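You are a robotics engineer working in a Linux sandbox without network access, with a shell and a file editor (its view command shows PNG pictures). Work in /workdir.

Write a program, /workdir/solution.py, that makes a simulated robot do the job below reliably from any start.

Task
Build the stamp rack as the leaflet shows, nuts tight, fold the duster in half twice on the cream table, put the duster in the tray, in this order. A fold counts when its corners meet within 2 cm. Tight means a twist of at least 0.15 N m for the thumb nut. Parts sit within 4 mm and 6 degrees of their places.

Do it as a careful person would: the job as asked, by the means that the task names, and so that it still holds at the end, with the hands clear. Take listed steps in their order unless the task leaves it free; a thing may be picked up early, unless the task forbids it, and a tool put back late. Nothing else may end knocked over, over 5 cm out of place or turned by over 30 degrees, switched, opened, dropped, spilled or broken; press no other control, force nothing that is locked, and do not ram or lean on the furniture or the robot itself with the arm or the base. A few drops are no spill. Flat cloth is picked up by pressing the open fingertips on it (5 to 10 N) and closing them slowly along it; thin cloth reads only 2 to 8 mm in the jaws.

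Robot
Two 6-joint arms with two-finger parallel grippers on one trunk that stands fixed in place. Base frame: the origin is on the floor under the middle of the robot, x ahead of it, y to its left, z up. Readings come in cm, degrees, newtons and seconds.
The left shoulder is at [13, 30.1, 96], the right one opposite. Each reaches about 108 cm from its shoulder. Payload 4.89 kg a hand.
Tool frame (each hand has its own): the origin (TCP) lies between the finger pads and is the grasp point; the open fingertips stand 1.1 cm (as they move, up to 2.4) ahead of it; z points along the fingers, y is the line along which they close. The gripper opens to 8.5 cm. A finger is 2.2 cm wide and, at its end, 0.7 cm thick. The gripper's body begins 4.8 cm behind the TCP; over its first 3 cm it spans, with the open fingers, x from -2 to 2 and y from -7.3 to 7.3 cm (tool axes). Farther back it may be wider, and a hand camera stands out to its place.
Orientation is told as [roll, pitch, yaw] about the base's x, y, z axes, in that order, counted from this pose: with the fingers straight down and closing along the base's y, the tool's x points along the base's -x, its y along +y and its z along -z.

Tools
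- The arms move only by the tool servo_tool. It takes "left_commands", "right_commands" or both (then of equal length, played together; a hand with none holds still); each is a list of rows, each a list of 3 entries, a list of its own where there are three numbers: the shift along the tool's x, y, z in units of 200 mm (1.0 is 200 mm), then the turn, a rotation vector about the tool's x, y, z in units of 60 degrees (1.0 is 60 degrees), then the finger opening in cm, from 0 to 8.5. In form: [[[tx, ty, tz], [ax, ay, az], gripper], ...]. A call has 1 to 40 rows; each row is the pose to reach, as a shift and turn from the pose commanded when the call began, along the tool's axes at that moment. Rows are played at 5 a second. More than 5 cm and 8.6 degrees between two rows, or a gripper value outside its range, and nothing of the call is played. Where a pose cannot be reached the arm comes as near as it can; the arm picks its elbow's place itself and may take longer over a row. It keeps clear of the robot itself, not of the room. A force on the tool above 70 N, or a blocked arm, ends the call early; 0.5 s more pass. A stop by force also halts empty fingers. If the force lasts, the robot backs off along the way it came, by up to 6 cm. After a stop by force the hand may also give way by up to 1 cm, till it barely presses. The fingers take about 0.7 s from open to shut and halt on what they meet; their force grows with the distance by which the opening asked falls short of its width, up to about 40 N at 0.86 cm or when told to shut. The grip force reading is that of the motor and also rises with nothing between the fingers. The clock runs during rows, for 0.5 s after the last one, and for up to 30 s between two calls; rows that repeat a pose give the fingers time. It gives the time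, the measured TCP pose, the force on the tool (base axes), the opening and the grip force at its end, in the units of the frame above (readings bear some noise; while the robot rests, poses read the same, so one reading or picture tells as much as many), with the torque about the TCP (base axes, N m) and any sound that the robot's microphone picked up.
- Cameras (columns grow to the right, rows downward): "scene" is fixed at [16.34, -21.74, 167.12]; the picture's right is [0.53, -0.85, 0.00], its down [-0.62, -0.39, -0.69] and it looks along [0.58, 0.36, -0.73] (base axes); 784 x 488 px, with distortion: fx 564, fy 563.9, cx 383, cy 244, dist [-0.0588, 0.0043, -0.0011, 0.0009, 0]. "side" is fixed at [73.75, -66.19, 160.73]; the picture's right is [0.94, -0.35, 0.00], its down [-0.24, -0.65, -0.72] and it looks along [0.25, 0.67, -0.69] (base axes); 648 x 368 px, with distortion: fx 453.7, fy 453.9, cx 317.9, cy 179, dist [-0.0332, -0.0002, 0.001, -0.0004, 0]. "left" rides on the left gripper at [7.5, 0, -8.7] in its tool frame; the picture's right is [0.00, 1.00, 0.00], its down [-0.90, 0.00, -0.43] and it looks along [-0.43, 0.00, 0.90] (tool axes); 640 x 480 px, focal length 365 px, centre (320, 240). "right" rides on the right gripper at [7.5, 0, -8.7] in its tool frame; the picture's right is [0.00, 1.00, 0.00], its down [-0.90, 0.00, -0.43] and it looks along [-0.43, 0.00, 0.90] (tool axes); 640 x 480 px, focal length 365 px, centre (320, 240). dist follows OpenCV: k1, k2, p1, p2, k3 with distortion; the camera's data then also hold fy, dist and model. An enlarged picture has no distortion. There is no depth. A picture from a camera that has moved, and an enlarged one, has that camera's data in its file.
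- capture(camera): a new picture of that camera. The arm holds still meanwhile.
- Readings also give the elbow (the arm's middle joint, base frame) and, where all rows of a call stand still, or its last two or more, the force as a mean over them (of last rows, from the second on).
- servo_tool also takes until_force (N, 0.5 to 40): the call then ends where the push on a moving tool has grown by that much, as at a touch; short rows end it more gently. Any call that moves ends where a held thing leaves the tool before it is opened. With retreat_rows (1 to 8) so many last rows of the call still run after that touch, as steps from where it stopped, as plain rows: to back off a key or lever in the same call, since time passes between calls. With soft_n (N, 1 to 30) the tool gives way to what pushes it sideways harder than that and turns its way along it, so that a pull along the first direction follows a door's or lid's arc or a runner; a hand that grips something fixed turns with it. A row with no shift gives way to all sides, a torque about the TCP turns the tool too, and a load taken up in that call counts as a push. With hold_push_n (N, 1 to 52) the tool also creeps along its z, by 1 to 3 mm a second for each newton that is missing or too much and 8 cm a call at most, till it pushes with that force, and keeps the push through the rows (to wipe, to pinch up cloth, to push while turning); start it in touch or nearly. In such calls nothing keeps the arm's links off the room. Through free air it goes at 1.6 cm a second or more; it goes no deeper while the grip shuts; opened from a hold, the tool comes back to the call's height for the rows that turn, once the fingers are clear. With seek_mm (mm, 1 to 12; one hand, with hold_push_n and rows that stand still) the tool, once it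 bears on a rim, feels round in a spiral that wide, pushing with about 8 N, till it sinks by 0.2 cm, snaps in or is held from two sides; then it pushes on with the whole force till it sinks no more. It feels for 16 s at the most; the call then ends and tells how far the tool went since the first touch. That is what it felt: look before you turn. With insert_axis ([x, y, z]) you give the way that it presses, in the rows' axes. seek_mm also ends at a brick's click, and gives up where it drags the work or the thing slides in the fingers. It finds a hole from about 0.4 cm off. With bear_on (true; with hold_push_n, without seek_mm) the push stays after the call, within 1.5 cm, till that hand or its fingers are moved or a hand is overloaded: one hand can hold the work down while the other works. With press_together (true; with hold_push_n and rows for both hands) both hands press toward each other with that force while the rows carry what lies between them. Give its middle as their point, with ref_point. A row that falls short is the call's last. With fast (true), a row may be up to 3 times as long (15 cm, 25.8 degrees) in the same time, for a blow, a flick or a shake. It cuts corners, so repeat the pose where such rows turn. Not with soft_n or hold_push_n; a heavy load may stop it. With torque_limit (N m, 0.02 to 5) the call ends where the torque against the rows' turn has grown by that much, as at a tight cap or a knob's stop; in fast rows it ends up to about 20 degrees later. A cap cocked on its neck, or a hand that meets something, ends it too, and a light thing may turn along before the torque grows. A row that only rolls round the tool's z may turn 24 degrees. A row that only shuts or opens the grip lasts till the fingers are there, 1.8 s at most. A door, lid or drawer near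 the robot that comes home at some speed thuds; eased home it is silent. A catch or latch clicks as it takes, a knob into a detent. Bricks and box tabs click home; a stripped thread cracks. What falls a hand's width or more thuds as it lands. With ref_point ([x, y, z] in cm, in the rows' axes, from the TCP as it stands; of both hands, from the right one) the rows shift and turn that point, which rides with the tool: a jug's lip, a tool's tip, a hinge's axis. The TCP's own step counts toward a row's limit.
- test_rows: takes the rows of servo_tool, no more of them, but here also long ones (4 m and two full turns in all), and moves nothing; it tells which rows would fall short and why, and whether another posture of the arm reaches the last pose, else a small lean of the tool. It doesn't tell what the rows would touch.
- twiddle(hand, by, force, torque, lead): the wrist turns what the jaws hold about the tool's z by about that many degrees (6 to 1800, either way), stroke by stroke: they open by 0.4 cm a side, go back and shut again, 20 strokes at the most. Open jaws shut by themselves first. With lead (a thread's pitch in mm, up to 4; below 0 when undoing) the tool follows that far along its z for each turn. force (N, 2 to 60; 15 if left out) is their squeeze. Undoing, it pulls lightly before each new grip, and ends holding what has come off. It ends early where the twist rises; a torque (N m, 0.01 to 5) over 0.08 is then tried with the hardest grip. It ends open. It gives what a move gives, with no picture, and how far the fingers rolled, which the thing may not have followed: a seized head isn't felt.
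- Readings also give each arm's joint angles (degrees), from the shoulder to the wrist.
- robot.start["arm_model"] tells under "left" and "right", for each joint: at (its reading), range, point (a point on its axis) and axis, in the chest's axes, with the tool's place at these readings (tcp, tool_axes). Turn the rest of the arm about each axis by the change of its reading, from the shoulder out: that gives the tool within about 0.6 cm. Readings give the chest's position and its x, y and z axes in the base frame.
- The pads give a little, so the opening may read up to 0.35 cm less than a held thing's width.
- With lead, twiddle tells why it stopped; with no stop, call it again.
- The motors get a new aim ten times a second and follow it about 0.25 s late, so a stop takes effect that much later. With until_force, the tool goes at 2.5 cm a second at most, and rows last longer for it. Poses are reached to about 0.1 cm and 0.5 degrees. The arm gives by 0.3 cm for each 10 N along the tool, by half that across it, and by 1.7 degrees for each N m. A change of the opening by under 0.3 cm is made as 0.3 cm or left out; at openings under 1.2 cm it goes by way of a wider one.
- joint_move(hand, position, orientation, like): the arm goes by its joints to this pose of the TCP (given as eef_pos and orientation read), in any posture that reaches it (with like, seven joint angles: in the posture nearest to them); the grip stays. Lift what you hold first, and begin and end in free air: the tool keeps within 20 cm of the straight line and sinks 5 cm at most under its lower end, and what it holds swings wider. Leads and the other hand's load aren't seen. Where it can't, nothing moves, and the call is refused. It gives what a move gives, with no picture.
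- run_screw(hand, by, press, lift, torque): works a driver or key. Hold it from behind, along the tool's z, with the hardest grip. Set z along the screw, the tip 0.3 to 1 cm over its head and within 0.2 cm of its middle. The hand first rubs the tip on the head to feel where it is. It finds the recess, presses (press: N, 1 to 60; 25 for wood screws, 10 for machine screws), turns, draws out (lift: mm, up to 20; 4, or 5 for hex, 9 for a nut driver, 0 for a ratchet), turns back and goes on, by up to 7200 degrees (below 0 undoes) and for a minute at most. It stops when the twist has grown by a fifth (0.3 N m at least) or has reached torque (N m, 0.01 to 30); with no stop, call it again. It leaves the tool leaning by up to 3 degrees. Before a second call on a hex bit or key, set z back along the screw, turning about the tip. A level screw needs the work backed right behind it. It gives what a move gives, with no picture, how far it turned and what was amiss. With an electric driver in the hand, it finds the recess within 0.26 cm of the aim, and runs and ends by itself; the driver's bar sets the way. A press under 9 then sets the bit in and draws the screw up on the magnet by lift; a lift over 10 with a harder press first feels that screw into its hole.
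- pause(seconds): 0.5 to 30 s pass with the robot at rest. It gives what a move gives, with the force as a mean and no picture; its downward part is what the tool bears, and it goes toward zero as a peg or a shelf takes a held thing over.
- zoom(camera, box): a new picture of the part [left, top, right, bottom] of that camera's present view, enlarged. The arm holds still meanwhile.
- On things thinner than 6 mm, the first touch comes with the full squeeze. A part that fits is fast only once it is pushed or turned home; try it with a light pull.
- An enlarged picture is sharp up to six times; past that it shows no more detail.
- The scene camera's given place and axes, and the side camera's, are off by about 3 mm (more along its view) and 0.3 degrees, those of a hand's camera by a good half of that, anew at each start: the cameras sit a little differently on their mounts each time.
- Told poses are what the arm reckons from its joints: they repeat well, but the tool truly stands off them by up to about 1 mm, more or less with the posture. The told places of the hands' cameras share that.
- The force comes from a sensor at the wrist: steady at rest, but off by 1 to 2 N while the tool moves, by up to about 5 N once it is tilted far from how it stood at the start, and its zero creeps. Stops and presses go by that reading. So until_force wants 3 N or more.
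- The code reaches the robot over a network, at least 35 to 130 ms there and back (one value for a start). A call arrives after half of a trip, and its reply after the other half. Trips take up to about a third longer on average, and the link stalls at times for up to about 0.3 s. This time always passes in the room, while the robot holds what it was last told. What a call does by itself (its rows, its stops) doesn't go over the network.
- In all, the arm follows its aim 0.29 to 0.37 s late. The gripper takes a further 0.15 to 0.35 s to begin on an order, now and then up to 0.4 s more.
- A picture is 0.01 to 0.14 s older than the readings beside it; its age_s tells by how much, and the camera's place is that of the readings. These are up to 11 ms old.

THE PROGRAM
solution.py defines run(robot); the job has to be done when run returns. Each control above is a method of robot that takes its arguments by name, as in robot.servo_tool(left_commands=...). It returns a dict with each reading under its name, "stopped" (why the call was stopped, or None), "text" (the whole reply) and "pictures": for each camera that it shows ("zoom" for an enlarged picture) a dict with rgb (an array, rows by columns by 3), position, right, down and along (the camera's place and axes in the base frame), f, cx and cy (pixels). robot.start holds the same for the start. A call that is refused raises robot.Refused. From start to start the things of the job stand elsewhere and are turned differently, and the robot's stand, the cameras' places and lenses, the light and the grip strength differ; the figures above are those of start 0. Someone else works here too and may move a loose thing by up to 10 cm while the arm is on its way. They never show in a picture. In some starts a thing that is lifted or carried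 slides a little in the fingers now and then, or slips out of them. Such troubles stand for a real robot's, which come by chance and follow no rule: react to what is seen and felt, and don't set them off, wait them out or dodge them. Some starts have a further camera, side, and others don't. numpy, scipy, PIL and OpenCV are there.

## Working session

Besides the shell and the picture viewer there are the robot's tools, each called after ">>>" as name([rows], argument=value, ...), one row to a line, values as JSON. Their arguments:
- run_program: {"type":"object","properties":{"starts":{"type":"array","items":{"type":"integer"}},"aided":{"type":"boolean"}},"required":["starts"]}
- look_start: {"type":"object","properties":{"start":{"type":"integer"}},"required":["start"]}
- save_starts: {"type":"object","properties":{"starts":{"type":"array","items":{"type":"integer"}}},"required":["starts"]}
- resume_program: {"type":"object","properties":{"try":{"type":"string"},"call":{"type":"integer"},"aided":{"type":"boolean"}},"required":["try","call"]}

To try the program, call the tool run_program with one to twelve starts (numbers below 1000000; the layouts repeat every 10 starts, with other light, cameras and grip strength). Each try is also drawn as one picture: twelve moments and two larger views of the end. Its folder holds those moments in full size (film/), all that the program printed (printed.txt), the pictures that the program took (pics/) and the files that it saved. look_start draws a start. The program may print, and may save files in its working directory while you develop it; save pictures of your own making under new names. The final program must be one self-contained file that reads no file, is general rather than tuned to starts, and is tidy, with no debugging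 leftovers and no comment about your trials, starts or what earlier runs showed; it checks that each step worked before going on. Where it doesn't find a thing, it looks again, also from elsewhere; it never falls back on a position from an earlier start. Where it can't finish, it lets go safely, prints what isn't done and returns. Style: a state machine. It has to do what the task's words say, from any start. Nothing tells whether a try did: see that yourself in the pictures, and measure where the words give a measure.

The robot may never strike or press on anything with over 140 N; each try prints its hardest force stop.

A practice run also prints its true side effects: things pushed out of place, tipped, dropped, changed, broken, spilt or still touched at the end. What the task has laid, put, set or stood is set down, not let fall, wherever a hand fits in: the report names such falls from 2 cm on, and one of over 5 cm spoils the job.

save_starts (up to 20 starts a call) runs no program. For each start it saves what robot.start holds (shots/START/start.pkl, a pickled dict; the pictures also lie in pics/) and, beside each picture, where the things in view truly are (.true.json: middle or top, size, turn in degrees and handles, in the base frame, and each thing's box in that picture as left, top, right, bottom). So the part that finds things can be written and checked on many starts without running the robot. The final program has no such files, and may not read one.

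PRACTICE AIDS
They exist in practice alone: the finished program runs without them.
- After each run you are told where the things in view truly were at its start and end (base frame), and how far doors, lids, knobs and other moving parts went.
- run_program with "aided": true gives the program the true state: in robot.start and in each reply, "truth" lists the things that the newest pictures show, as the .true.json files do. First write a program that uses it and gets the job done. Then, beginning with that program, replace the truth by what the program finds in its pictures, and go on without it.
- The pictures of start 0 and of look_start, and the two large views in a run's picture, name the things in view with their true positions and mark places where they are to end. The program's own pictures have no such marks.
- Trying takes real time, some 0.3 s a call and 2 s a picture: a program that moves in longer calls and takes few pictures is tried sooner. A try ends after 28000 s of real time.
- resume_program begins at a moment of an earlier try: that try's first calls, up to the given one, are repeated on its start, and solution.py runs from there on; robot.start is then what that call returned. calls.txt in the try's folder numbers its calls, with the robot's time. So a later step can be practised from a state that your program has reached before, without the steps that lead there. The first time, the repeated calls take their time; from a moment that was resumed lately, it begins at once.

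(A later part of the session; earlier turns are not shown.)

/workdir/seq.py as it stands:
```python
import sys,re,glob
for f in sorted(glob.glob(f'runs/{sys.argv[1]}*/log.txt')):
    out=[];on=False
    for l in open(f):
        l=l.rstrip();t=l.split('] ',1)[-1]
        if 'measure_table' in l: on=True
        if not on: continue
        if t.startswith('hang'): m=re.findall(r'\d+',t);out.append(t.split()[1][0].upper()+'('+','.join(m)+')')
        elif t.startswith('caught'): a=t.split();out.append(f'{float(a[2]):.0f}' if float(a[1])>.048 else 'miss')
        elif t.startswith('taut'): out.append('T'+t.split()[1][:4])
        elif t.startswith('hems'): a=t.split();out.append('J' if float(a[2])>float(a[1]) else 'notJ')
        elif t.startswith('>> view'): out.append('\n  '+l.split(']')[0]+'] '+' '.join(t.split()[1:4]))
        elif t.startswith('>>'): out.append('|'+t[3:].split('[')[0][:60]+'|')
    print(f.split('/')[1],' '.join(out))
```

>>> run_program(starts=[150,151,152,153,154,155,156,157,158,159], aided=true)

```text
start 150: the program ran to its end; ended at 1363 s after 704 calls; force stops 0; side effects: duster is still touched; picture: runs/043_start150/film.png
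truly, at the start (base frame, cm): stamp rack base middle [90.7, 48.0, 75.1], turned -90.0 degrees; small ink pad middle [90.5, 68.0, 74.8], turned -90.0 degrees; rack post middle [81.5, 69.0, 80.0], turned -90.0 degrees; rack post middle [81.5, 51.0, 80.0], turned -90.0 degrees; slotted bar middle [67.5, 60.0, 76.9], turned -90.0 degrees; round stamp middle [80.5, 60.0, 78.5], turned -90.0 degrees; round stamp middle [73.7, 43.9, 76.9], turned -76.0 degrees; round stamp middle [80.5, 64.6, 78.5], turned -90.0 degrees; thumb nut middle [83.6, 73.4, 74.7], turned -115.0 degrees; thumb nut middle [62.2, 51.2, 74.7], turned -169.0 degrees; stamp knob middle [87.6, 62.7, 75.1], turned -34.0 degrees; stamp knob middle [74.0, 60.0, 76.7], turned 90.0 degrees; stamp knob middle [76.1, 52.8, 76.7], turned -120.0 degrees; duster middle [82.4, 24.0, 75.9], its own corners [[76.5, 17.2, 74.1], [73.1, 26.1, 75.0], [86.7, 27.1, 74.1], [90.4, 15.4, 74.1]], 32% lying open; cream table top [98.5, 29.0, 74.0], turned -90.0 degrees; duster tray top [82.2, -10.0, 74.4], turned -65.0 degrees
truly, at the end (base frame, cm): stamp rack base middle [89.4, 48.3, 75.1], turned -96.0 degrees; small ink pad middle [89.4, 48.3, 76.4], turned -97.0 degrees; rack post middle [90.4, 57.0, 80.2], turned -99.0 degrees; rack post middle [88.5, 39.6, 80.2], turned -99.0 degrees; slotted bar middle [89.3, 48.4, 84.7], turned -96.0 degrees; round stamp middle [89.8, 53.4, 83.2], turned -89.0 degrees; round stamp middle [89.4, 48.3, 83.2], turned -92.0 degrees; round stamp middle [89.1, 43.3, 83.2], turned -93.0 degrees; thumb nut middle [90.4, 57.0, 85.7], turned 149.0 degrees; thumb nut middle [88.5, 39.6, 85.7], turned 168.0 degrees; stamp knob middle [89.1, 43.3, 86.4], turned 81.0 degrees; stamp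 knob middle [89.9, 53.3, 86.4], turned 144.0 degrees; stamp knob middle [89.5, 48.3, 86.4], turned -50.0 degrees; duster middle [68.9, 26.6, 74.1], its own corners [[79.7, 8.4, 74.0], [82.6, 43.1, 74.0], [58.2, 45.4, 74.5], [55.8, 10.3, 72.5]], 97% lying open; cream table top [98.5, 29.0, 74.0], turned -90.0 degrees; duster tray top [82.3, -10.1, 74.4], turned -65.0 degrees
[473 844s] >> catch_corner: the duster is not in the fingers
[479 857s] >> view 0 299 28.6x16.6 [11.  12.4 14.9 18.3 23.7 28.6]
[578 1079s] >> view 24 786 35.3x24.4 [23.2 24.4 34.1 35.2 41.8 42.2]
[595 1122s] >> strip 416 37.4x13.2 [ 2.5  6.9 32.5 34.9 35.3 37.7]
[595 1122s] >> fold_once: the folded duster is out of shape (37.4 by 13.2 cm)
[603 1144s] >> view 0 180 18.1x11.5 [ 3.5  4.3  9.9 12.1 13.4 15.6]
[701 1353s] >> view 24 832 35.5x24.7 [22.9 23.2 33.6 35.3 41.2 41.7]
[704 1363s] >> LIMIT
[704 1363s] >> END real 2903 pics 185

start 151: the program ran to its end; ended at 1507 s after 762 calls; force stops 0; side effects: none; picture: runs/043_start151/film.png
truly, at the start (base frame, cm): stamp rack base middle [95.4, 47.2, 75.1], turned -90.0 degrees; small ink pad middle [97.6, 65.9, 74.8], turned -70.0 degrees; rack post middle [86.5, 64.0, 80.0], turned -90.0 degrees; rack post middle [86.5, 46.0, 80.0], turned -90.0 degrees; slotted bar middle [72.5, 55.0, 76.9], turned -90.0 degrees; round stamp middle [85.5, 55.0, 78.5], turned -90.0 degrees; round stamp middle [78.8, 63.8, 78.5], turned 44.0 degrees; round stamp middle [85.5, 59.6, 78.5], turned -90.0 degrees; thumb nut middle [74.1, 39.8, 74.7], turned 69.0 degrees; thumb nut middle [85.4, 39.1, 74.7], turned -44.0 degrees; stamp knob middle [97.0, 71.2, 75.1], turned 21.0 degrees; stamp knob middle [79.0, 55.0, 76.7],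 turned 90.0 degrees; stamp knob middle [65.2, 52.0, 75.1], turned -142.0 degrees; duster middle [83.2, 11.2, 75.8], its own corners [[77.2, 2.0, 74.1], [75.5, 13.2, 75.9], [88.6, 15.6, 74.1], [93.4, 7.1, 74.4]], 29% lying open; cream table top [103.5, 24.0, 74.0], turned -90.0 degrees; duster tray top [81.7, -15.4, 74.4], turned -84.0 degrees
truly, at the end (base frame, cm): stamp rack base middle [94.1, 44.7, 75.1], turned -91.0 degrees; small ink pad middle [94.1, 44.6, 76.4], turned 88.0 degrees; rack post middle [94.3, 53.4, 80.2], turned -93.0 degrees; rack post middle [93.8, 35.9, 80.2], turned -93.0 degrees; slotted bar middle [93.9, 44.7, 84.7], turned -91.0 degrees; round stamp middle [94.1, 49.6, 83.2], turned -95.0 degrees; round stamp middle [94.0, 44.7, 83.2], turned -93.0 degrees; round stamp middle [93.9, 39.6, 83.2], turned -89.0 degrees; thumb nut middle [93.9, 35.9, 85.7], turned -26.0 degrees; thumb nut middle [94.3, 53.4, 85.7], turned -58.0 degrees; stamp knob middle [93.9, 39.6, 86.4], turned 94.0 degrees; stamp knob middle [94.1, 49.6, 86.4], turned 164.0 degrees; stamp knob middle [94.0, 44.7, 86.4], turned -83.0 degrees; duster middle [82.7, 16.6, 75.9], its own corners [[88.1, 19.1, 77.1], [81.5, 22.9, 74.1], [75.5, 11.5, 74.3], [75.0, 18.6, 74.1]], 18% lying open; cream table top [103.5, 24.0, 74.0], turned -90.0 degrees; duster tray top [81.7, -15.4, 74.4], turned -84.0 degrees
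[468 844s] >> view 0 806 35.4x24.0 [23.  24.2 34.3 35.5 41.8 42.3]
[527 970s] >> view 0 839 35.4x24.9 [23.2 24.6 33.9 35.4 41.7 42.2]
[586 1102s] >> view 0 635 35.6x20.0 [11.3 17.4 32.6 35.2 35.7 37.4]
[606 1144s] >> view 0 833 35.7x24.1 [22.5 23.3 33.4 34.5 39.7 42.1]
[665 1276s] >> view 0 688 35.5x20.1 [15.1 17.  33.1 33.9 35.4 38.8]
[719 1403s] >> view 0 570 35.5x20.0 [ 4.  16.8 32.5 32.7 34.5 36.1]
[758 1492s] >> find_long_edge: the doubled duster shows no free corner
[762 1507s] >> LIMIT
[762 1507s] >> END real 2902 pics 209

start 152: the program ran to its end; ended at 1190 s after 640 calls; force stops 0; side effects: none; picture: runs/043_start152/film.png
truly, at the start (base frame, cm): stamp rack base middle [94.9, 41.6, 75.1], turned -91.0 degrees; small ink pad middle [89.6, 62.4, 74.8], turned -101.0 degrees; rack post middle [81.5, 64.0, 80.0], turned -90.0 degrees; rack post middle [81.5, 46.0, 80.0], turned -90.0 degrees; slotted bar middle [67.5, 55.0, 76.9], turned -90.0 degrees; round stamp middle [80.5, 55.0, 78.5], turned -90.0 degrees; round stamp middle [86.8, 53.0, 75.4], turned -180.0 degrees; round stamp middle [80.5, 59.6, 78.5], turned -90.0 degrees; thumb nut middle [71.3, 68.7, 75.2], turned 179.0 degrees; thumb nut middle [88.4, 72.0, 74.7], turned -73.0 degrees; stamp knob middle [76.8, 43.4, 76.7], turned 3.0 degrees; stamp knob middle [74.0, 55.0, 76.7], turned 90.0 degrees; stamp knob middle [60.2, 53.9, 75.1], turned 81.0 degrees; duster middle [86.0, 9.7, 76.0], its own corners [[78.9, 2.6, 74.1], [79.4, 14.1, 76.5], [92.1, 12.5, 74.1], [92.6, 1.4, 74.2]], 29% lying open; cream table top [98.5, 24.0, 74.0], turned -90.0 degrees; duster tray top [77.7, -13.9, 74.4], turned -51.0 degrees
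truly, at the end (base frame, cm): stamp rack base middle [94.5, 41.9, 75.1], turned -91.0 degrees; small ink pad middle [94.6, 41.9, 76.4], turned -91.0 degrees; rack post middle [94.6, 50.7, 80.2], turned -93.0 degrees; rack post middle [94.5, 33.1, 80.2], turned -92.0 degrees; slotted bar middle [94.3, 42.0, 84.7], turned -90.0 degrees; round stamp middle [94.2, 46.9, 83.2], turned -85.0 degrees; round stamp middle [94.6, 41.9, 83.2], turned -99.0 degrees; round stamp middle [94.6, 36.9, 83.2], turned -87.0 degrees; thumb nut middle [94.6, 50.7, 85.7], turned 147.0 degrees; thumb nut middle [94.5, 33.1, 85.7], turned -120.0 degrees; stamp knob middle [94.2, 46.9, 86.4], turned 78.0 degrees; stamp knob middle [94.6, 36.9, 86.4], turned 165.0 degrees; stamp knob middle [94.6, 41.9, 86.4], turned 141.0 degrees; duster middle [79.2, -11.1, 74.9], its own corners [[79.9, -21.5, 74.6], [80.5, -21.0, 75.4], [80.6, -21.1, 75.6], [79.7, -21.0, 74.5]], 26% lying open; cream table top [98.5, 24.0, 74.0], turned -90.0 degrees; duster tray top [77.9, -13.7, 74.4], turned -52.0 degrees
[473 801s] >> view 0 245 19.0x16.6 [11.1 11.8 13.  13.8 16.5 18.5]
[522 913s] >> spread: the duster is not in the fingers
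[531 938s] >> view 0 160 19.0x13.6 [ 4.3  7.5  8.1 10.5 11.4 17.7]
[588 1072s] >> view 22 718 35.1x22.0 [14.8 20.2 33.  35.4 38.  38.7]
[605 1122s] >> strip 423 36.0x12.5 [ 0.7  1.1 34.5 35.1 35.2 35.8]
[622 1154s] >> packet 222 17.9x12.9 [0.5 0.9 1.1 1.2 1.4 1.9]
[639 1188s] >> tray 216 17.7x12.9 [0.2 0.5 1.1 1.2 1.3 1.4]
[640 1190s] >> The job is done.
[640 1190s] >> END real 2419 pics 181

start 153: the program ran to its end; ended at 1236 s after 661 calls; force stops 0; side effects: none; picture: runs/043_start153/film.png
truly, at the start (base frame, cm): stamp rack base middle [98.6, 39.3, 75.1], turned -97.0 degrees; small ink pad middle [95.9, 57.0, 74.8], turned -95.0 degrees; rack post middle [86.5, 59.0, 80.0], turned -90.0 degrees; rack post middle [86.5, 41.0, 80.0], turned -90.0 degrees; slotted bar middle [72.5, 50.0, 76.9], turned -90.0 degrees; round stamp middle [85.5, 50.0, 78.5], turned -90.0 degrees; round stamp middle [75.9, 35.8, 76.9], turned -66.0 degrees; round stamp middle [85.5, 54.6, 78.5], turned -90.0 degrees; thumb nut middle [88.6, 34.5, 74.7], turned 10.0 degrees; thumb nut middle [79.2, 63.9, 75.2], turned -6.0 degrees; stamp knob middle [82.5, 31.0, 75.1], turned 129.0 degrees; stamp knob middle [79.0, 50.0, 76.7], turned 90.0 degrees; stamp knob middle [94.5, 63.5, 75.1], turned 15.0 degrees; duster middle [92.5, 12.8, 75.7], its own corners [[87.4, 2.7, 74.1], [84.5, 14.2, 76.2], [95.0, 18.3, 74.1], [104.7, 8.1, 74.5]], 36% lying open; cream table top [103.5, 19.0, 74.0], turned -90.0 degrees; duster tray top [85.1, -16.9, 74.4], turned -79.0 degrees
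truly, at the end (base frame, cm): stamp rack base middle [93.5, 40.0, 75.1], turned -94.0 degrees; small ink pad middle [93.5, 40.0, 76.4], turned -94.0 degrees; rack post middle [94.1, 48.8, 80.2], turned -96.0 degrees; rack post middle [92.9, 31.3, 80.2], turned -96.0 degrees; slotted bar middle [93.3, 40.0, 84.7], turned -93.0 degrees; round stamp middle [93.8, 44.9, 83.2], turned -94.0 degrees; round stamp middle [93.4, 40.0, 83.2], turned -97.0 degrees; round stamp middle [93.2, 35.0, 83.2], turned -91.0 degrees; thumb nut middle [92.9, 31.3, 85.7], turned -69.0 degrees; thumb nut middle [94.1, 48.8, 85.7], turned 12.0 degrees; stamp knob middle [93.4, 40.0, 86.4], turned -145.0 degrees; stamp knob middle [93.8, 44.9, 86.4], turned 162.0 degrees; stamp knob middle [93.2, 35.0, 86.4], turned 87.0 degrees; duster middle [87.4, -15.5, 74.8], its own corners [[84.4, -25.1, 74.5], [84.6, -24.6, 75.9], [85.1, -25.0, 75.8], [83.8, -25.3, 74.7]], 27% lying open; cream table top [103.5, 19.0, 74.0], turned -90.0 degrees; duster tray top [85.2, -17.0, 74.4], turned -79.0 degrees
[406 687s] >> view 0 288 21.4x19.2 [11.5 12.  14.1 17.4 18.1 21.2]
[485 851s] >> catch_corner: the duster does not hang by a corner
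[494 876s] >> view 0 186 24.2x11.6 [ 3.6  7.  10.6 11.3 17.4 21. ]
[609 1124s] >> view 22 744 35.6x21.7 [15.8 19.5 33.5 35.4 38.  39.2]
[626 1168s] >> strip 423 36.0x12.5 [ 0.2  1.7 34.5 34.7 35.1 35.3]
[643 1200s] >> packet 217 17.8x12.8 [0.5 1.3 1.4 1.6 1.8 1.8]
[660 1233s] >> tray 213 17.5x12.8 [0.6 0.7 1.5 1.5 1.6 1.7]
[661 1236s] >> The job is done.
[661 1236s] >> END real 2743 pics 195

start 154: the program ran to its end; ended at 1232 s after 716 calls; force stops 0; side effects: none; picture: runs/043_start154/film.png
truly, at the start (base frame, cm): stamp rack base middle [95.8, 41.4, 75.1], turned -93.0 degrees; small ink pad middle [98.2, 61.9, 74.8], turned -83.0 degrees; rack post middle [86.5, 59.0, 80.0], turned -90.0 degrees; rack post middle [86.5, 41.0, 80.0], turned -90.0 degrees; slotted bar middle [72.5, 50.0, 76.9], turned -90.0 degrees; round stamp middle [85.5, 50.0, 78.5], turned -90.0 degrees; round stamp middle [99.4, 65.4, 76.4], turned 156.0 degrees; round stamp middle [85.5, 54.6, 78.5], turned -90.0 degrees; thumb nut middle [82.4, 41.0, 76.3], turned 107.0 degrees; thumb nut middle [64.9, 44.5, 74.7], turned -92.0 degrees; stamp knob middle [87.4, 36.5, 75.1], turned -120.0 degrees; stamp knob middle [79.0, 50.0, 76.7], turned 90.0 degrees; stamp knob middle [72.8, 29.5, 75.2], turned -137.0 degrees; duster middle [86.4, 9.7, 75.6], its own corners [[81.6, 0.6, 74.1], [77.9, 10.7, 74.1], [91.4, 14.9, 74.1], [97.9, 7.7, 74.4]], 33% lying open; cream table top [103.5, 19.0, 74.0], turned -90.0 degrees; duster tray top [86.6, -19.5, 74.4], turned -107.0 degrees
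truly, at the end (base frame, cm): stamp rack base middle [93.8, 42.7, 75.1], turned -90.0 degrees; small ink pad middle [93.8, 42.7, 76.4], turned 90.0 degrees; rack post middle [93.7, 51.4, 80.2], turned -91.0 degrees; rack post middle [93.9, 33.9, 80.2], turned -91.0 degrees; slotted bar middle [93.6, 42.7, 84.7], turned -89.0 degrees; round stamp middle [93.7, 47.6, 83.2], turned -91.0 degrees; round stamp middle [93.9, 42.8, 83.2], turned -89.0 degrees; round stamp middle [93.9, 37.7, 83.2], turned -90.0 degrees; thumb nut middle [93.7, 51.4, 85.7], turned 87.0 degrees; thumb nut middle [93.9, 33.9, 85.7], turned -116.0 degrees; stamp knob middle [93.7, 47.6, 86.4], turned -123.0 degrees; stamp knob middle [93.9, 37.7, 86.4], turned -79.0 degrees; stamp knob middle [93.9, 42.8, 86.4], turned 69.0 degrees; duster middle [89.6, -19.4, 74.8], its own corners [[82.7, -26.8, 74.8], [81.8, -26.3, 74.8], [82.1, -26.1, 74.5], [82.4, -26.3, 75.4]], 26% lying open; cream table top [103.5, 19.0, 74.0], turned -90.0 degrees; duster tray top [86.6, -19.5, 74.4], turned -107.0 degrees
[485 793s] >> assemble: the knob does not show in its place
[595 966s] >> view 0 268 20.6x19.0 [ 9.7 10.8 14.1 17.3 17.8 20.2]
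[654 1100s] >> view 24 825 35.5x24.6 [23.9 24.5 34.2 35.6 42.2 42.7]
[664 1119s] >> smoothed 24 826 35.5x24.4 [24.2 24.5 34.7 35.6 42.6 42.9]
[681 1162s] >> strip 427 36.2x12.6 [ 0.9  0.9 35.3 35.4 35.4 35.5]
[698 1193s] >> packet 217 17.7x12.8 [0.4 0.6 0.7 0.8 0.8 0.9]
[715 1229s] >> tray 216 17.6x12.9 [0.5 0.8 0.8 1.  1.  1. ]
[716 1232s] >> The job is done.
[716 1232s] >> END real 2300 pics 209

start 155: the program ran to its end; ended at 934 s after 526 calls; force stops 0; side effects: none; picture: runs/043_start155/film.png
truly, at the start (base frame, cm): stamp rack base middle [91.3, 39.4, 75.1], turned -89.0 degrees; small ink pad middle [92.0, 58.9, 74.8], turned -76.0 degrees; rack post middle [81.5, 59.0, 80.0], turned -90.0 degrees; rack post middle [81.5, 41.0, 80.0], turned -90.0 degrees; slotted bar middle [67.5, 50.0, 76.9], turned -90.0 degrees; round stamp middle [80.5, 50.0, 78.5], turned -90.0 degrees; round stamp middle [85.2, 36.6, 75.6], turned -54.0 degrees; round stamp middle [80.5, 54.6, 78.5], turned -90.0 degrees; thumb nut middle [73.3, 64.3, 74.7], turned 36.0 degrees; thumb nut middle [95.7, 61.8, 74.7], turned -127.0 degrees; stamp knob middle [74.6, 31.4, 75.1], turned 179.0 degrees; stamp knob middle [74.0, 50.0, 76.7], turned 90.0 degrees; stamp knob middle [90.6, 52.9, 75.1], turned 164.0 degrees; duster middle [81.3, 7.0, 75.7], its own corners [[70.6, 1.3, 74.1], [73.6, 13.3, 75.0], [87.1, 8.0, 74.1], [81.7, -0.1, 76.6]], 34% lying open; cream table top [98.5, 19.0, 74.0], turned -90.0 degrees; duster tray top [78.1, -20.2, 74.4], turned -84.0 degrees
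truly, at the end (base frame, cm): stamp rack base middle [91.0, 39.5, 75.1], turned -88.0 degrees; small ink pad middle [91.0, 39.5, 76.4], turned -88.0 degrees; rack post middle [90.7, 48.3, 80.2], turned -91.0 degrees; rack post middle [91.3, 30.7, 80.2], turned -90.0 degrees; slotted bar middle [90.8, 39.5, 84.7], turned -88.0 degrees; round stamp middle [90.9, 44.5, 83.2], turned -85.0 degrees; round stamp middle [91.1, 39.4, 83.2], turned -89.0 degrees; round stamp middle [91.2, 34.5, 83.2], turned -86.0 degrees; thumb nut middle [91.3, 30.7, 85.7], turned -54.0 degrees; thumb nut middle [90.8, 48.3, 85.7], turned -156.0 degrees; stamp knob middle [90.9, 44.5, 86.4], turned -90.0 degrees; stamp knob middle [91.1, 39.4, 86.4], turned 167.0 degrees; stamp knob middle [91.2, 34.5, 86.4], turned -163.0 degrees; duster middle [80.6, -18.4, 74.8], its own corners [[76.7, -27.3, 74.5], [77.0, -27.9, 75.2], [77.3, -28.0, 74.9], [76.5, -27.9, 74.7]], 26% lying open; cream table top [98.5, 19.0, 74.0], turned -90.0 degrees; duster tray top [78.1, -20.2, 74.4], turned -84.0 degrees
[415 693s] >> view 0 272 19.8x19.0 [10.1 11.5 12.4 14.5 15.7 17.8]
[474 825s] >> view 24 750 35.7x21.6 [18.9 19.3 34.3 35.4 39.3 40.2]
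[491 865s] >> strip 418 36.0x12.5 [ 0.5  1.  35.1 35.2 35.4 35.5]
[508 897s] >> packet 218 17.9x12.9 [0.5 0.6 0.7 0.7 0.7 1. ]
[525 931s] >> tray 216 17.8x12.8 [0.4 0.7 0.7 0.8 1.  1. ]
[526 934s] >> The job is done.
[526 934s] >> END real 2048 pics 158

start 156: the program ran to its end; ended at 1399 s after 723 calls; force stops 0; side effects: none; picture: runs/043_start156/film.png
truly, at the start (base frame, cm): stamp rack base middle [92.4, 40.3, 75.1], turned -77.0 degrees; small ink pad middle [91.9, 64.5, 74.8], turned -65.0 degrees; rack post middle [81.5, 64.0, 80.0], turned -90.0 degrees; rack post middle [81.5, 46.0, 80.0], turned -90.0 degrees; slotted bar middle [67.5, 55.0, 76.9], turned -90.0 degrees; round stamp middle [80.5, 55.0, 78.5], turned -90.0 degrees; round stamp middle [69.5, 72.3, 76.9], turned 36.0 degrees; round stamp middle [80.5, 59.6, 78.5], turned -90.0 degrees; thumb nut middle [75.0, 64.5, 76.3], turned 90.0 degrees; thumb nut middle [77.7, 35.4, 74.7], turned -25.0 degrees; stamp knob middle [76.5, 72.7, 75.1], turned 9.0 degrees; stamp knob middle [74.0, 55.0, 76.7], turned 90.0 degrees; stamp knob middle [90.6, 69.9, 75.2], turned -154.0 degrees; duster middle [83.9, 16.7, 75.8], its own corners [[79.1, 6.0, 74.1], [74.8, 15.0, 74.7], [89.9, 22.7, 74.1], [93.0, 15.7, 74.1]], 31% lying open; cream table top [98.5, 24.0, 74.0], turned -90.0 degrees; duster tray top [78.1, -15.1, 74.4], turned -103.0 degrees
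truly, at the end (base frame, cm): stamp rack base middle [91.9, 40.7, 75.1], turned -79.0 degrees; small ink pad middle [91.9, 40.7, 76.4], turned -79.0 degrees; rack post middle [90.3, 49.3, 80.2], turned -82.0 degrees; rack post middle [93.5, 32.1, 80.2], turned -82.0 degrees; slotted bar middle [91.7, 40.6, 84.7], turned -79.0 degrees; round stamp middle [90.9, 45.5, 83.2], turned -76.0 degrees; round stamp middle [91.9, 40.7, 83.2], turned -76.0 degrees; round stamp middle [92.8, 35.8, 83.2], turned -76.0 degrees; thumb nut middle [90.3, 49.3, 85.7], turned 69.0 degrees; thumb nut middle [93.5, 32.1, 85.7], turned -32.0 degrees; stamp knob middle [90.9, 45.5, 86.4], turned 80.0 degrees; stamp knob middle [91.9, 40.7, 86.4], turned -4.0 degrees; stamp knob middle [92.8, 35.8, 86.4], turned -152.0 degrees; duster middle [80.8, -14.9, 74.8], its own corners [[74.0, -22.1, 74.8], [73.2, -22.1, 74.7], [73.5, -22.2, 74.5], [73.9, -21.9, 75.5]], 26% lying open; cream table top [98.5, 24.0, 74.0], turned -90.0 degrees; duster tray top [78.1, -15.1, 74.4], turned -103.0 degrees
[567 1063s] >> tray 275 23.9x16.1 [ 1.4  3.   3.7 21.5 23.5 23.8]
[567 1063s] >> stow: the duster hangs over the tray's rim
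[572 1072s] >> view 0 264 23.5x16.1 [ 1.4  3.   3.7 21.5 23.5 23.8]
[671 1288s] >> view 22 688 35.5x20.3 [15.4 15.5 33.8 35.4 37.  38.8]
[688 1328s] >> strip 425 36.2x12.6 [ 0.9  1.2 35.1 35.2 35.4 35.5]
[705 1361s] >> packet 215 17.8x12.8 [0.4 0.6 0.7 0.9 1.2 1.3]
[722 1396s] >> tray 213 17.7x12.7 [0.4 0.6 0.7 0.8 1.1 1.1]
[723 1399s] >> The job is done.
[723 1399s] >> END real 2844 pics 203

start 157: the program ran to its end; ended at 1014 s after 602 calls; force stops 0; side effects: none; picture: runs/043_start157/film.png
truly, at the start (base frame, cm): stamp rack base middle [91.1, 51.8, 75.1], turned -93.0 degrees; small ink pad middle [90.8, 69.1, 74.8], turned -94.0 degrees; rack post middle [81.5, 69.0, 80.0], turned -90.0 degrees; rack post middle [81.5, 51.0, 80.0], turned -90.0 degrees; slotted bar middle [67.5, 60.0, 76.9], turned -90.0 degrees; round stamp middle [80.5, 60.0, 78.5], turned -90.0 degrees; round stamp middle [61.3, 59.9, 76.9], turned 66.0 degrees; round stamp middle [80.5, 64.6, 78.5], turned -90.0 degrees; thumb nut middle [93.1, 76.1, 74.7], turned 141.0 degrees; thumb nut middle [82.5, 54.9, 76.3], turned 74.0 degrees; stamp knob middle [78.8, 43.3, 75.1], turned 36.0 degrees; stamp knob middle [74.0, 60.0, 76.7], turned 90.0 degrees; stamp knob middle [77.8, 77.2, 75.1], turned -104.0 degrees; duster middle [85.2, 24.9, 75.8], its own corners [[79.4, 17.8, 74.1], [76.5, 26.5, 74.6], [91.5, 30.0, 74.1], [90.5, 14.0, 74.1]], 33% lying open; cream table top [98.5, 29.0, 74.0], turned -90.0 degrees; duster tray top [80.0, -9.5, 74.4], turned -87.0 degrees
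truly, at the end (base frame, cm): stamp rack base middle [89.1, 52.4, 75.1], turned -84.0 degrees; small ink pad middle [89.1, 52.4, 76.4], turned -84.0 degrees; rack post middle [88.2, 61.1, 80.2], turned -86.0 degrees; rack post middle [90.0, 43.6, 80.2], turned -86.0 degrees; slotted bar middle [88.9, 52.4, 84.7], turned -84.0 degrees; round stamp middle [88.7, 57.3, 83.2], turned -81.0 degrees; round stamp middle [89.2, 52.4, 83.2], turned -81.0 degrees; round stamp middle [89.8, 47.3, 83.2], turned -84.0 degrees; thumb nut middle [90.0, 43.7, 85.7], turned 87.0 degrees; thumb nut middle [88.2, 61.1, 85.7], turned 64.0 degrees; stamp knob middle [88.7, 57.3, 86.4], turned 132.0 degrees; stamp knob middle [89.2, 52.4, 86.4], turned 155.0 degrees; stamp knob middle [89.8, 47.3, 86.4], turned -37.0 degrees; duster middle [82.8, -8.4, 74.8], its own corners [[78.9, -17.4, 74.9], [77.8, -17.5, 74.7], [78.0, -17.3, 74.5], [79.3, -17.2, 76.1]], 27% lying open; cream table top [98.5, 29.0, 74.0], turned -90.0 degrees; duster tray top [80.0, -9.5, 74.4], turned -87.0 degrees
[164 280s] >> assemble: the next part is not in sight
[480 755s] >> view 0 260 20.4x17.5 [ 9.2 11.7 15.4 16.  17.2 18.8]
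[540 886s] >> view 24 846 35.5x24.8 [23.1 23.9 33.8 35.5 41.8 41.9]
[550 908s] >> smoothed 24 853 35.8x24.8 [24.1 24.3 34.8 35.4 42.4 42.9]
[567 946s] >> strip 426 36.1x12.6 [ 0.6  1.6 35.  35.1 35.5 35.6]
[584 977s] >> packet 220 17.9x12.9 [0.4 0.5 0.8 1.3 1.7 1.9]
[601 1011s] >> tray 219 17.7x13.3 [0.3 1.  1.1 1.3 2.1 2.1]
[602 1014s] >> The job is done.
[602 1014s] >> END real 2145 pics 154

start 158: the program ran to its end; ended at 1201 s after 653 calls; force stops 0; side effects: none; picture: runs/043_start158/film.png
truly, at the start (base frame, cm): stamp rack base middle [94.6, 53.1, 75.1], turned -90.0 degrees; small ink pad middle [90.1, 70.1, 74.8], turned -88.0 degrees; rack post middle [81.5, 74.0, 80.0], turned -90.0 degrees; rack post middle [81.5, 56.0, 80.0], turned -90.0 degrees; slotted bar middle [67.5, 65.0, 76.9], turned -90.0 degrees; round stamp middle [80.5, 65.0, 78.5], turned -90.0 degrees; round stamp middle [76.0, 50.6, 76.9], turned -86.0 degrees; round stamp middle [80.5, 69.6, 78.5], turned -90.0 degrees; thumb nut middle [91.9, 79.8, 74.7], turned -64.0 degrees; thumb nut middle [60.9, 66.4, 74.7], turned 48.0 degrees; stamp knob middle [68.1, 79.3, 75.1], turned 76.0 degrees; stamp knob middle [74.0, 65.0, 76.7], turned 90.0 degrees; stamp knob middle [84.4, 82.6, 75.1], turned -4.0 degrees; duster middle [78.7, 22.1, 76.0], its own corners [[72.4, 17.9, 74.1], [71.4, 27.4, 75.8], [83.4, 24.0, 74.1], [86.2, 13.7, 74.1]], 31% lying open; cream table top [98.5, 34.0, 74.0], turned -90.0 degrees; duster tray top [76.2, -5.1, 74.4], turned -70.0 degrees
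truly, at the end (base frame, cm): stamp rack base middle [91.4, 53.4, 75.1], turned -91.0 degrees; small ink pad middle [91.4, 53.4, 76.4], turned -90.0 degrees; rack post middle [91.5, 62.1, 80.2], turned -93.0 degrees; rack post middle [91.3, 44.6, 80.2], turned -92.0 degrees; slotted bar middle [91.1, 53.4, 84.7], turned -91.0 degrees; round stamp middle [91.3, 58.3, 83.2], turned -85.0 degrees; round stamp middle [91.3, 53.5, 83.2], turned -88.0 degrees; round stamp middle [91.3, 48.4, 83.2], turned -89.0 degrees; thumb nut middle [91.5, 62.1, 85.7], turned -125.0 degrees; thumb nut middle [91.3, 44.6, 85.7], turned 2.0 degrees; stamp knob middle [91.3, 53.5, 86.4], turned 75.0 degrees; stamp knob middle [91.3, 58.3, 86.4], turned 149.0 degrees; stamp knob middle [91.3, 48.4, 86.4], turned -74.0 degrees; duster middle [78.7, -3.9, 75.1], its own corners [[77.1, -13.9, 75.0], [76.4, -13.2, 74.5], [76.5, -13.9, 74.6], [76.4, -13.4, 75.2]], 25% lying open; cream table top [98.5, 34.0, 74.0], turned -90.0 degrees; duster tray top [76.5, -5.7, 74.4], turned -71.0 degrees
[525 902s] >> spread: the duster is not in the fingers
[534 929s] >> view 0 161 17.9x14.7 [ 5.   8.2 11.8 13.1 13.9 17.7]
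[591 1060s] >> view 24 817 35.6x24.4 [23.8 24.1 33.4 35.2 40.7 43. ]
[601 1079s] >> smoothed 24 817 35.7x24.2 [24.  24.2 33.5 35.2 40.9 43. ]
[618 1129s] >> strip 423 36.0x12.6 [ 1.2  1.5 34.1 34.8 35.  35.7]
[635 1164s] >> packet 213 17.7x12.8 [0.9 0.9 1.  1.2 1.2 1.6]
[652 1198s] >> tray 209 17.6x12.8 [0.7 0.7 0.7 0.8 0.9 1.1]
[653 1201s] >> The job is done.
[653 1201s] >> END real 2278 pics 198

start 159: the program ran to its end; ended at 928 s after 525 calls; force stops 0; side effects: none; picture: runs/043_start159/film.png
truly, at the start (base frame, cm): stamp rack base middle [93.0, 42.6, 75.1], turned -104.0 degrees; small ink pad middle [90.2, 64.2, 74.8], turned -74.0 degrees; rack post middle [81.5, 64.0, 80.0], turned -90.0 degrees; rack post middle [81.5, 46.0, 80.0], turned -90.0 degrees; slotted bar middle [67.5, 55.0, 76.9], turned -90.0 degrees; round stamp middle [80.5, 55.0, 78.5], turned -90.0 degrees; round stamp middle [74.0, 39.4, 76.9], turned 53.0 degrees; round stamp middle [80.5, 59.6, 78.5], turned -90.0 degrees; thumb nut middle [77.6, 65.6, 76.3], turned 49.0 degrees; thumb nut middle [88.7, 73.3, 74.7], turned 46.0 degrees; stamp knob middle [81.2, 37.2, 75.1], turned 55.0 degrees; stamp knob middle [74.0, 55.0, 76.7], turned 90.0 degrees; stamp knob middle [99.5, 67.4, 75.1], turned -52.0 degrees; duster middle [86.3, 14.2, 75.4], its own corners [[81.3, 7.6, 74.1], [78.2, 16.0, 76.4], [91.8, 19.6, 74.1], [96.5, 11.1, 74.1]], 32% lying open; cream table top [98.5, 24.0, 74.0], turned -90.0 degrees; duster tray top [81.6, -14.4, 74.4], turned -73.0 degrees
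truly, at the end (base frame, cm): stamp rack base middle [92.7, 43.0, 75.1], turned -106.0 degrees; small ink pad middle [92.7, 43.0, 76.4], turned -106.0 degrees; rack post middle [95.1, 51.4, 80.2], turned -108.0 degrees; rack post middle [90.3, 34.5, 80.2], turned -108.0 degrees; slotted bar middle [92.4, 43.0, 84.7], turned -106.0 degrees; round stamp middle [94.1, 47.8, 83.2], turned -103.0 degrees; round stamp middle [92.7, 42.9, 83.2], turned -102.0 degrees; round stamp middle [91.3, 38.1, 83.2], turned -102.0 degrees; thumb nut middle [95.1, 51.4, 85.7], turned 31.0 degrees; thumb nut middle [90.3, 34.5, 85.7], turned -48.0 degrees; stamp knob middle [94.1, 47.8, 86.4], turned 129.0 degrees; stamp knob middle [92.7, 42.9, 86.4], turned 149.0 degrees; stamp knob middle [91.3, 38.1, 86.4], turned -5.0 degrees; duster middle [84.3, -12.3, 74.8], its own corners [[81.7, -21.9, 74.5], [82.1, -22.5, 75.1], [82.5, -22.7, 74.9], [81.5, -21.8, 74.6]], 26% lying open; cream table top [98.5, 24.0, 74.0], turned -90.0 degrees; duster tray top [81.6, -14.4, 74.4], turned -73.0 degrees
[364 598s] >> view 0 264 20.4x18.1 [ 9.2  9.7 14.3 15.6 15.9 19.1]
[463 806s] >> view 24 845 35.6x24.4 [24.  24.6 35.5 35.6 43.  43.2]
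[473 824s] >> smoothed 24 845 35.6x24.4 [24.1 24.7 35.5 35.6 43.  43.2]
[490 862s] >> strip 423 36.0x12.5 [ 0.6  1.6 35.2 35.3 35.8 35.9]
[507 892s] >> packet 219 18.0x12.9 [0.4 0.6 0.8 1.  1.1 1.5]
[524 925s] >> tray 213 17.8x12.7 [0.2 0.5 0.9 1.  1.2 1.4]
[525 928s] >> The job is done.
[525 928s] >> END real 2004 pics 150
```

```bash
cd /workdir && export PYTHONPATH=$PYTHONPATH:/workdir && python3 seq.py 043 | cut -c1-1500; wc -l src/*
```

```text
043_start150 
  [365 603s] view 0 269 L(4,17,18,26) 25 R(1,17,30,39) 38 T41.9 J T34.8 
  [424 734s] view 24 757 T33.5 |strip 423 38.9x13.3 | |fold_once: the folded duster is out of shape (38.9 by 13.3 c| 
  [451 803s] view 0 129 L(8,25,26,36) miss L(8,25,26,36) |catch_corner: the duster is not in the fingers| 
  [479 857s] view 0 299 L(3,18,29,37) 36 R(2,20,29,38) 37 T41.9 notJ L(3,17,30,37) 36 R(2,17,29,38) 37 T41.9 J T34.9 
  [578 1079s] view 24 786 T32.9 |strip 416 37.4x13.2 | |fold_once: the folded duster is out of shape (37.4 by 13.2 c| 
  [603 1144s] view 0 180 L(15,16,24,25) 25 R(2,17,30,38) 38 T41.9 L(3,18,29,30) 31 R(1,20,33,41) 41 T41.9 J T34.6 
  [701 1353s] view 24 832 |LIMIT| |END real 2903 pics 185|
043_start151 
  [409 710s] view 0 234 L(4,15,20,23) 21 R(1,13,28,35) 35 T41.9 J T34.9 
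  [468 844s] view 0 806 L(3,22,31,40) 40 R(1,21,30,38) 38 T42.0 J T34.8 
  [527 970s] view 0 839 L(3,18,31,37) 36 R(1,13,31,37) 34 T41.8 J T32.1 
  [586 1102s] view 0 635 T32.1 
  [606 1144s] view 0 833 L(3,18,28,36) 35 R(1,17,30,38) 38 T41.9 J T34.1 
  [665 1276s] view 0 688 L(3,18,28,36) 35 R(2,19,29,39) 35 T41.9 T35.0 
  [719 1403s] view 0 570 L(3,16,28,30) 32 R(8,10,32,32) 33 T41.8 |find_long_edge: the doubled duster shows no free corner| |LIMIT| |END real 2902 pics 209|
043_start152 
  [473 801s] view 0 245 L(6,20,23,28) 27 R(1,16,31,39) 39 T42.0 J |spread: the duster is not in the fingers| 
  [531 938s] view 0 160 L(3,20,20,30) 29 R(1,18,30,36) 36 T42.0 J T33.9 
  [588 1072s] view 22 718 T32.5 |strip 423 36.0x12.5 | |packet 222 17.9x12.9 | |tray 216 17.7x12.9 | |The job is done.| |END real 2419 pics 181|
043_start153 
  [406 687s] view 0 288 L(3,14,20,21) 19 R(2,2,30,31) miss R(2,2,30,31) 32 T39.3 L(7,10,33,34) 34 T38.0 R(3,4,23,25) 26 |catch_corner: the duster does not hang by a corner| 
  [494 876s] view 0 186 L(3,19,26,33) 30 R(8,9,22,31) 31 L(2,19,30,39) 38 T41.9 notJ L(3,17,30,37) 35 R(0,16,31,38) 37 T41.9 J T34.3 
  [609 1124s] view 22 744 T32.5 |strip 423 36.0x12.5 | |packet 217 17.8x12.8 | |tray 213 17.5x12.8 | |The job is done.| |END real 2743 pics 195|
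043_start154 
  [595 966s] view 0 268 L(2,20,21,27) 27 R(2,17,32,38) 37 T41.8 J T34.4 
  [654 1100s] view 24 825 |smoothed 24 826 35.5x24.4 | T32.2 |strip 427 36.2x12.6 | |packet 217 17.7x12.8 | |tray 216 17.6x12.9 | |The job is done.| |END real 2300 pics 209|
043_start155 
  [415 693s] view 0 272 L(3,18,29,36) 35 R(1,16,32,38) 37 T41.9 J T34.3 
  [474 825s] view 24 750 T32.2 |strip 418 36.0x12.5 | |packet 218 17.9x12.9 | |tray 216 17.8x12.8 | |The job is done.| |END real 2048 pics 158|
043_start156 
  [354 602s] view 0 265 L(4,15,29,33) 32 R(1,21,29,39) 39 T41.9 notJ L(3,19,30,37) |catch_corner: nothing large and red is in sight| 
  [417 742s] view 0 215 L(3,11,23,27) 26 R(1,14,28,34) 34 T41.9 notJ L(3,18,30,37) 36 R(1,18,29,38) 37 T41.9 J T34.3 
  [516 958s] view 23 735 T32.0 |strip 416 35.5x12.5 | |packet 217 18.1x12.6 | |tray 275 23.9x16.1 | |stow: the duster hangs over the tray's rim| 
  [572 1072s] view 0 264 L(6,10,19,19) 22 R(5,14,33,37) 37 T42.0 notJ L(3,18,30,37) 36 R(2,18,31,38) 38 T41.9 J T34.0 
  [671 1288s] view 22 688 T32.2 |strip 425 36.2x12.6 | |packet 215 17.8x12.8 | |tray 213 17.7x12.7 | |The job is done.| |END real 2844 pics 203|
043_start157 
  [480 755s] view 0 260 L(3,14,26,32) 32 R(1,17,29,38) 38 T42.0 J T34.8 
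  [540 886s] view 24 846 |smoothed 24 853 35.8x24.8 | T32.2 |strip 426 36.1x12.6 | |packet 220 17.9x12.9 | |tray 219 17.7x13.3 | |The job is done.| |END real 2145 pics 154|
043_start158 
  [478 797s] view 0 255 L(3,14,24,31) 29 R(2,16,32,37) 37 T41.9 J |spread: the duster is not in the fingers| 
  [534 929s] view 0 161 L(7,11,12,14) 13 R(1,18,30,37) 37 T41.9 J T33.9 
  [591 1060s] view 24 817 |smoothed 24 817 35.7x24.2 | T32.2 |strip 423 36.0x12.6 | |packet 213 17.7x12.8 | |tray 209 17.6x12.8 | |The job is done.| |END real 2278 pics 198|
043_start159 
  [364 598s] view 0 264 L(3,14,17,19) 17 R(2,15,29,37) 36 T41.9 notJ L(3,18,30,37) 36 R(1,17,30,39) 38 T42.0 J T35.0 
  [463 806s] view 24 845 |smoothed 24 845 35.6x24.4 | T32.2 |strip 423 36.0x12.5 | |packet 219 18.0x12.9 | |tray 213 17.8x12.7 | |The job is done.| |END real 2004 pics 150|
    29 src/00_head.py
   109 src/10_geom.py
   196 src/15_shapes.py
   278 src/20_arm.py
   259 src/30_vision.py
   202 src/40_bench.py
   296 src/50_plan.py
   266 src/60_handling.py
   330 src/70_rack.py
   121 src/75_outline.py
   322 src/80_cloth.py
   269 src/85_fold.py
   193 src/90_job.py
  2870 total
```

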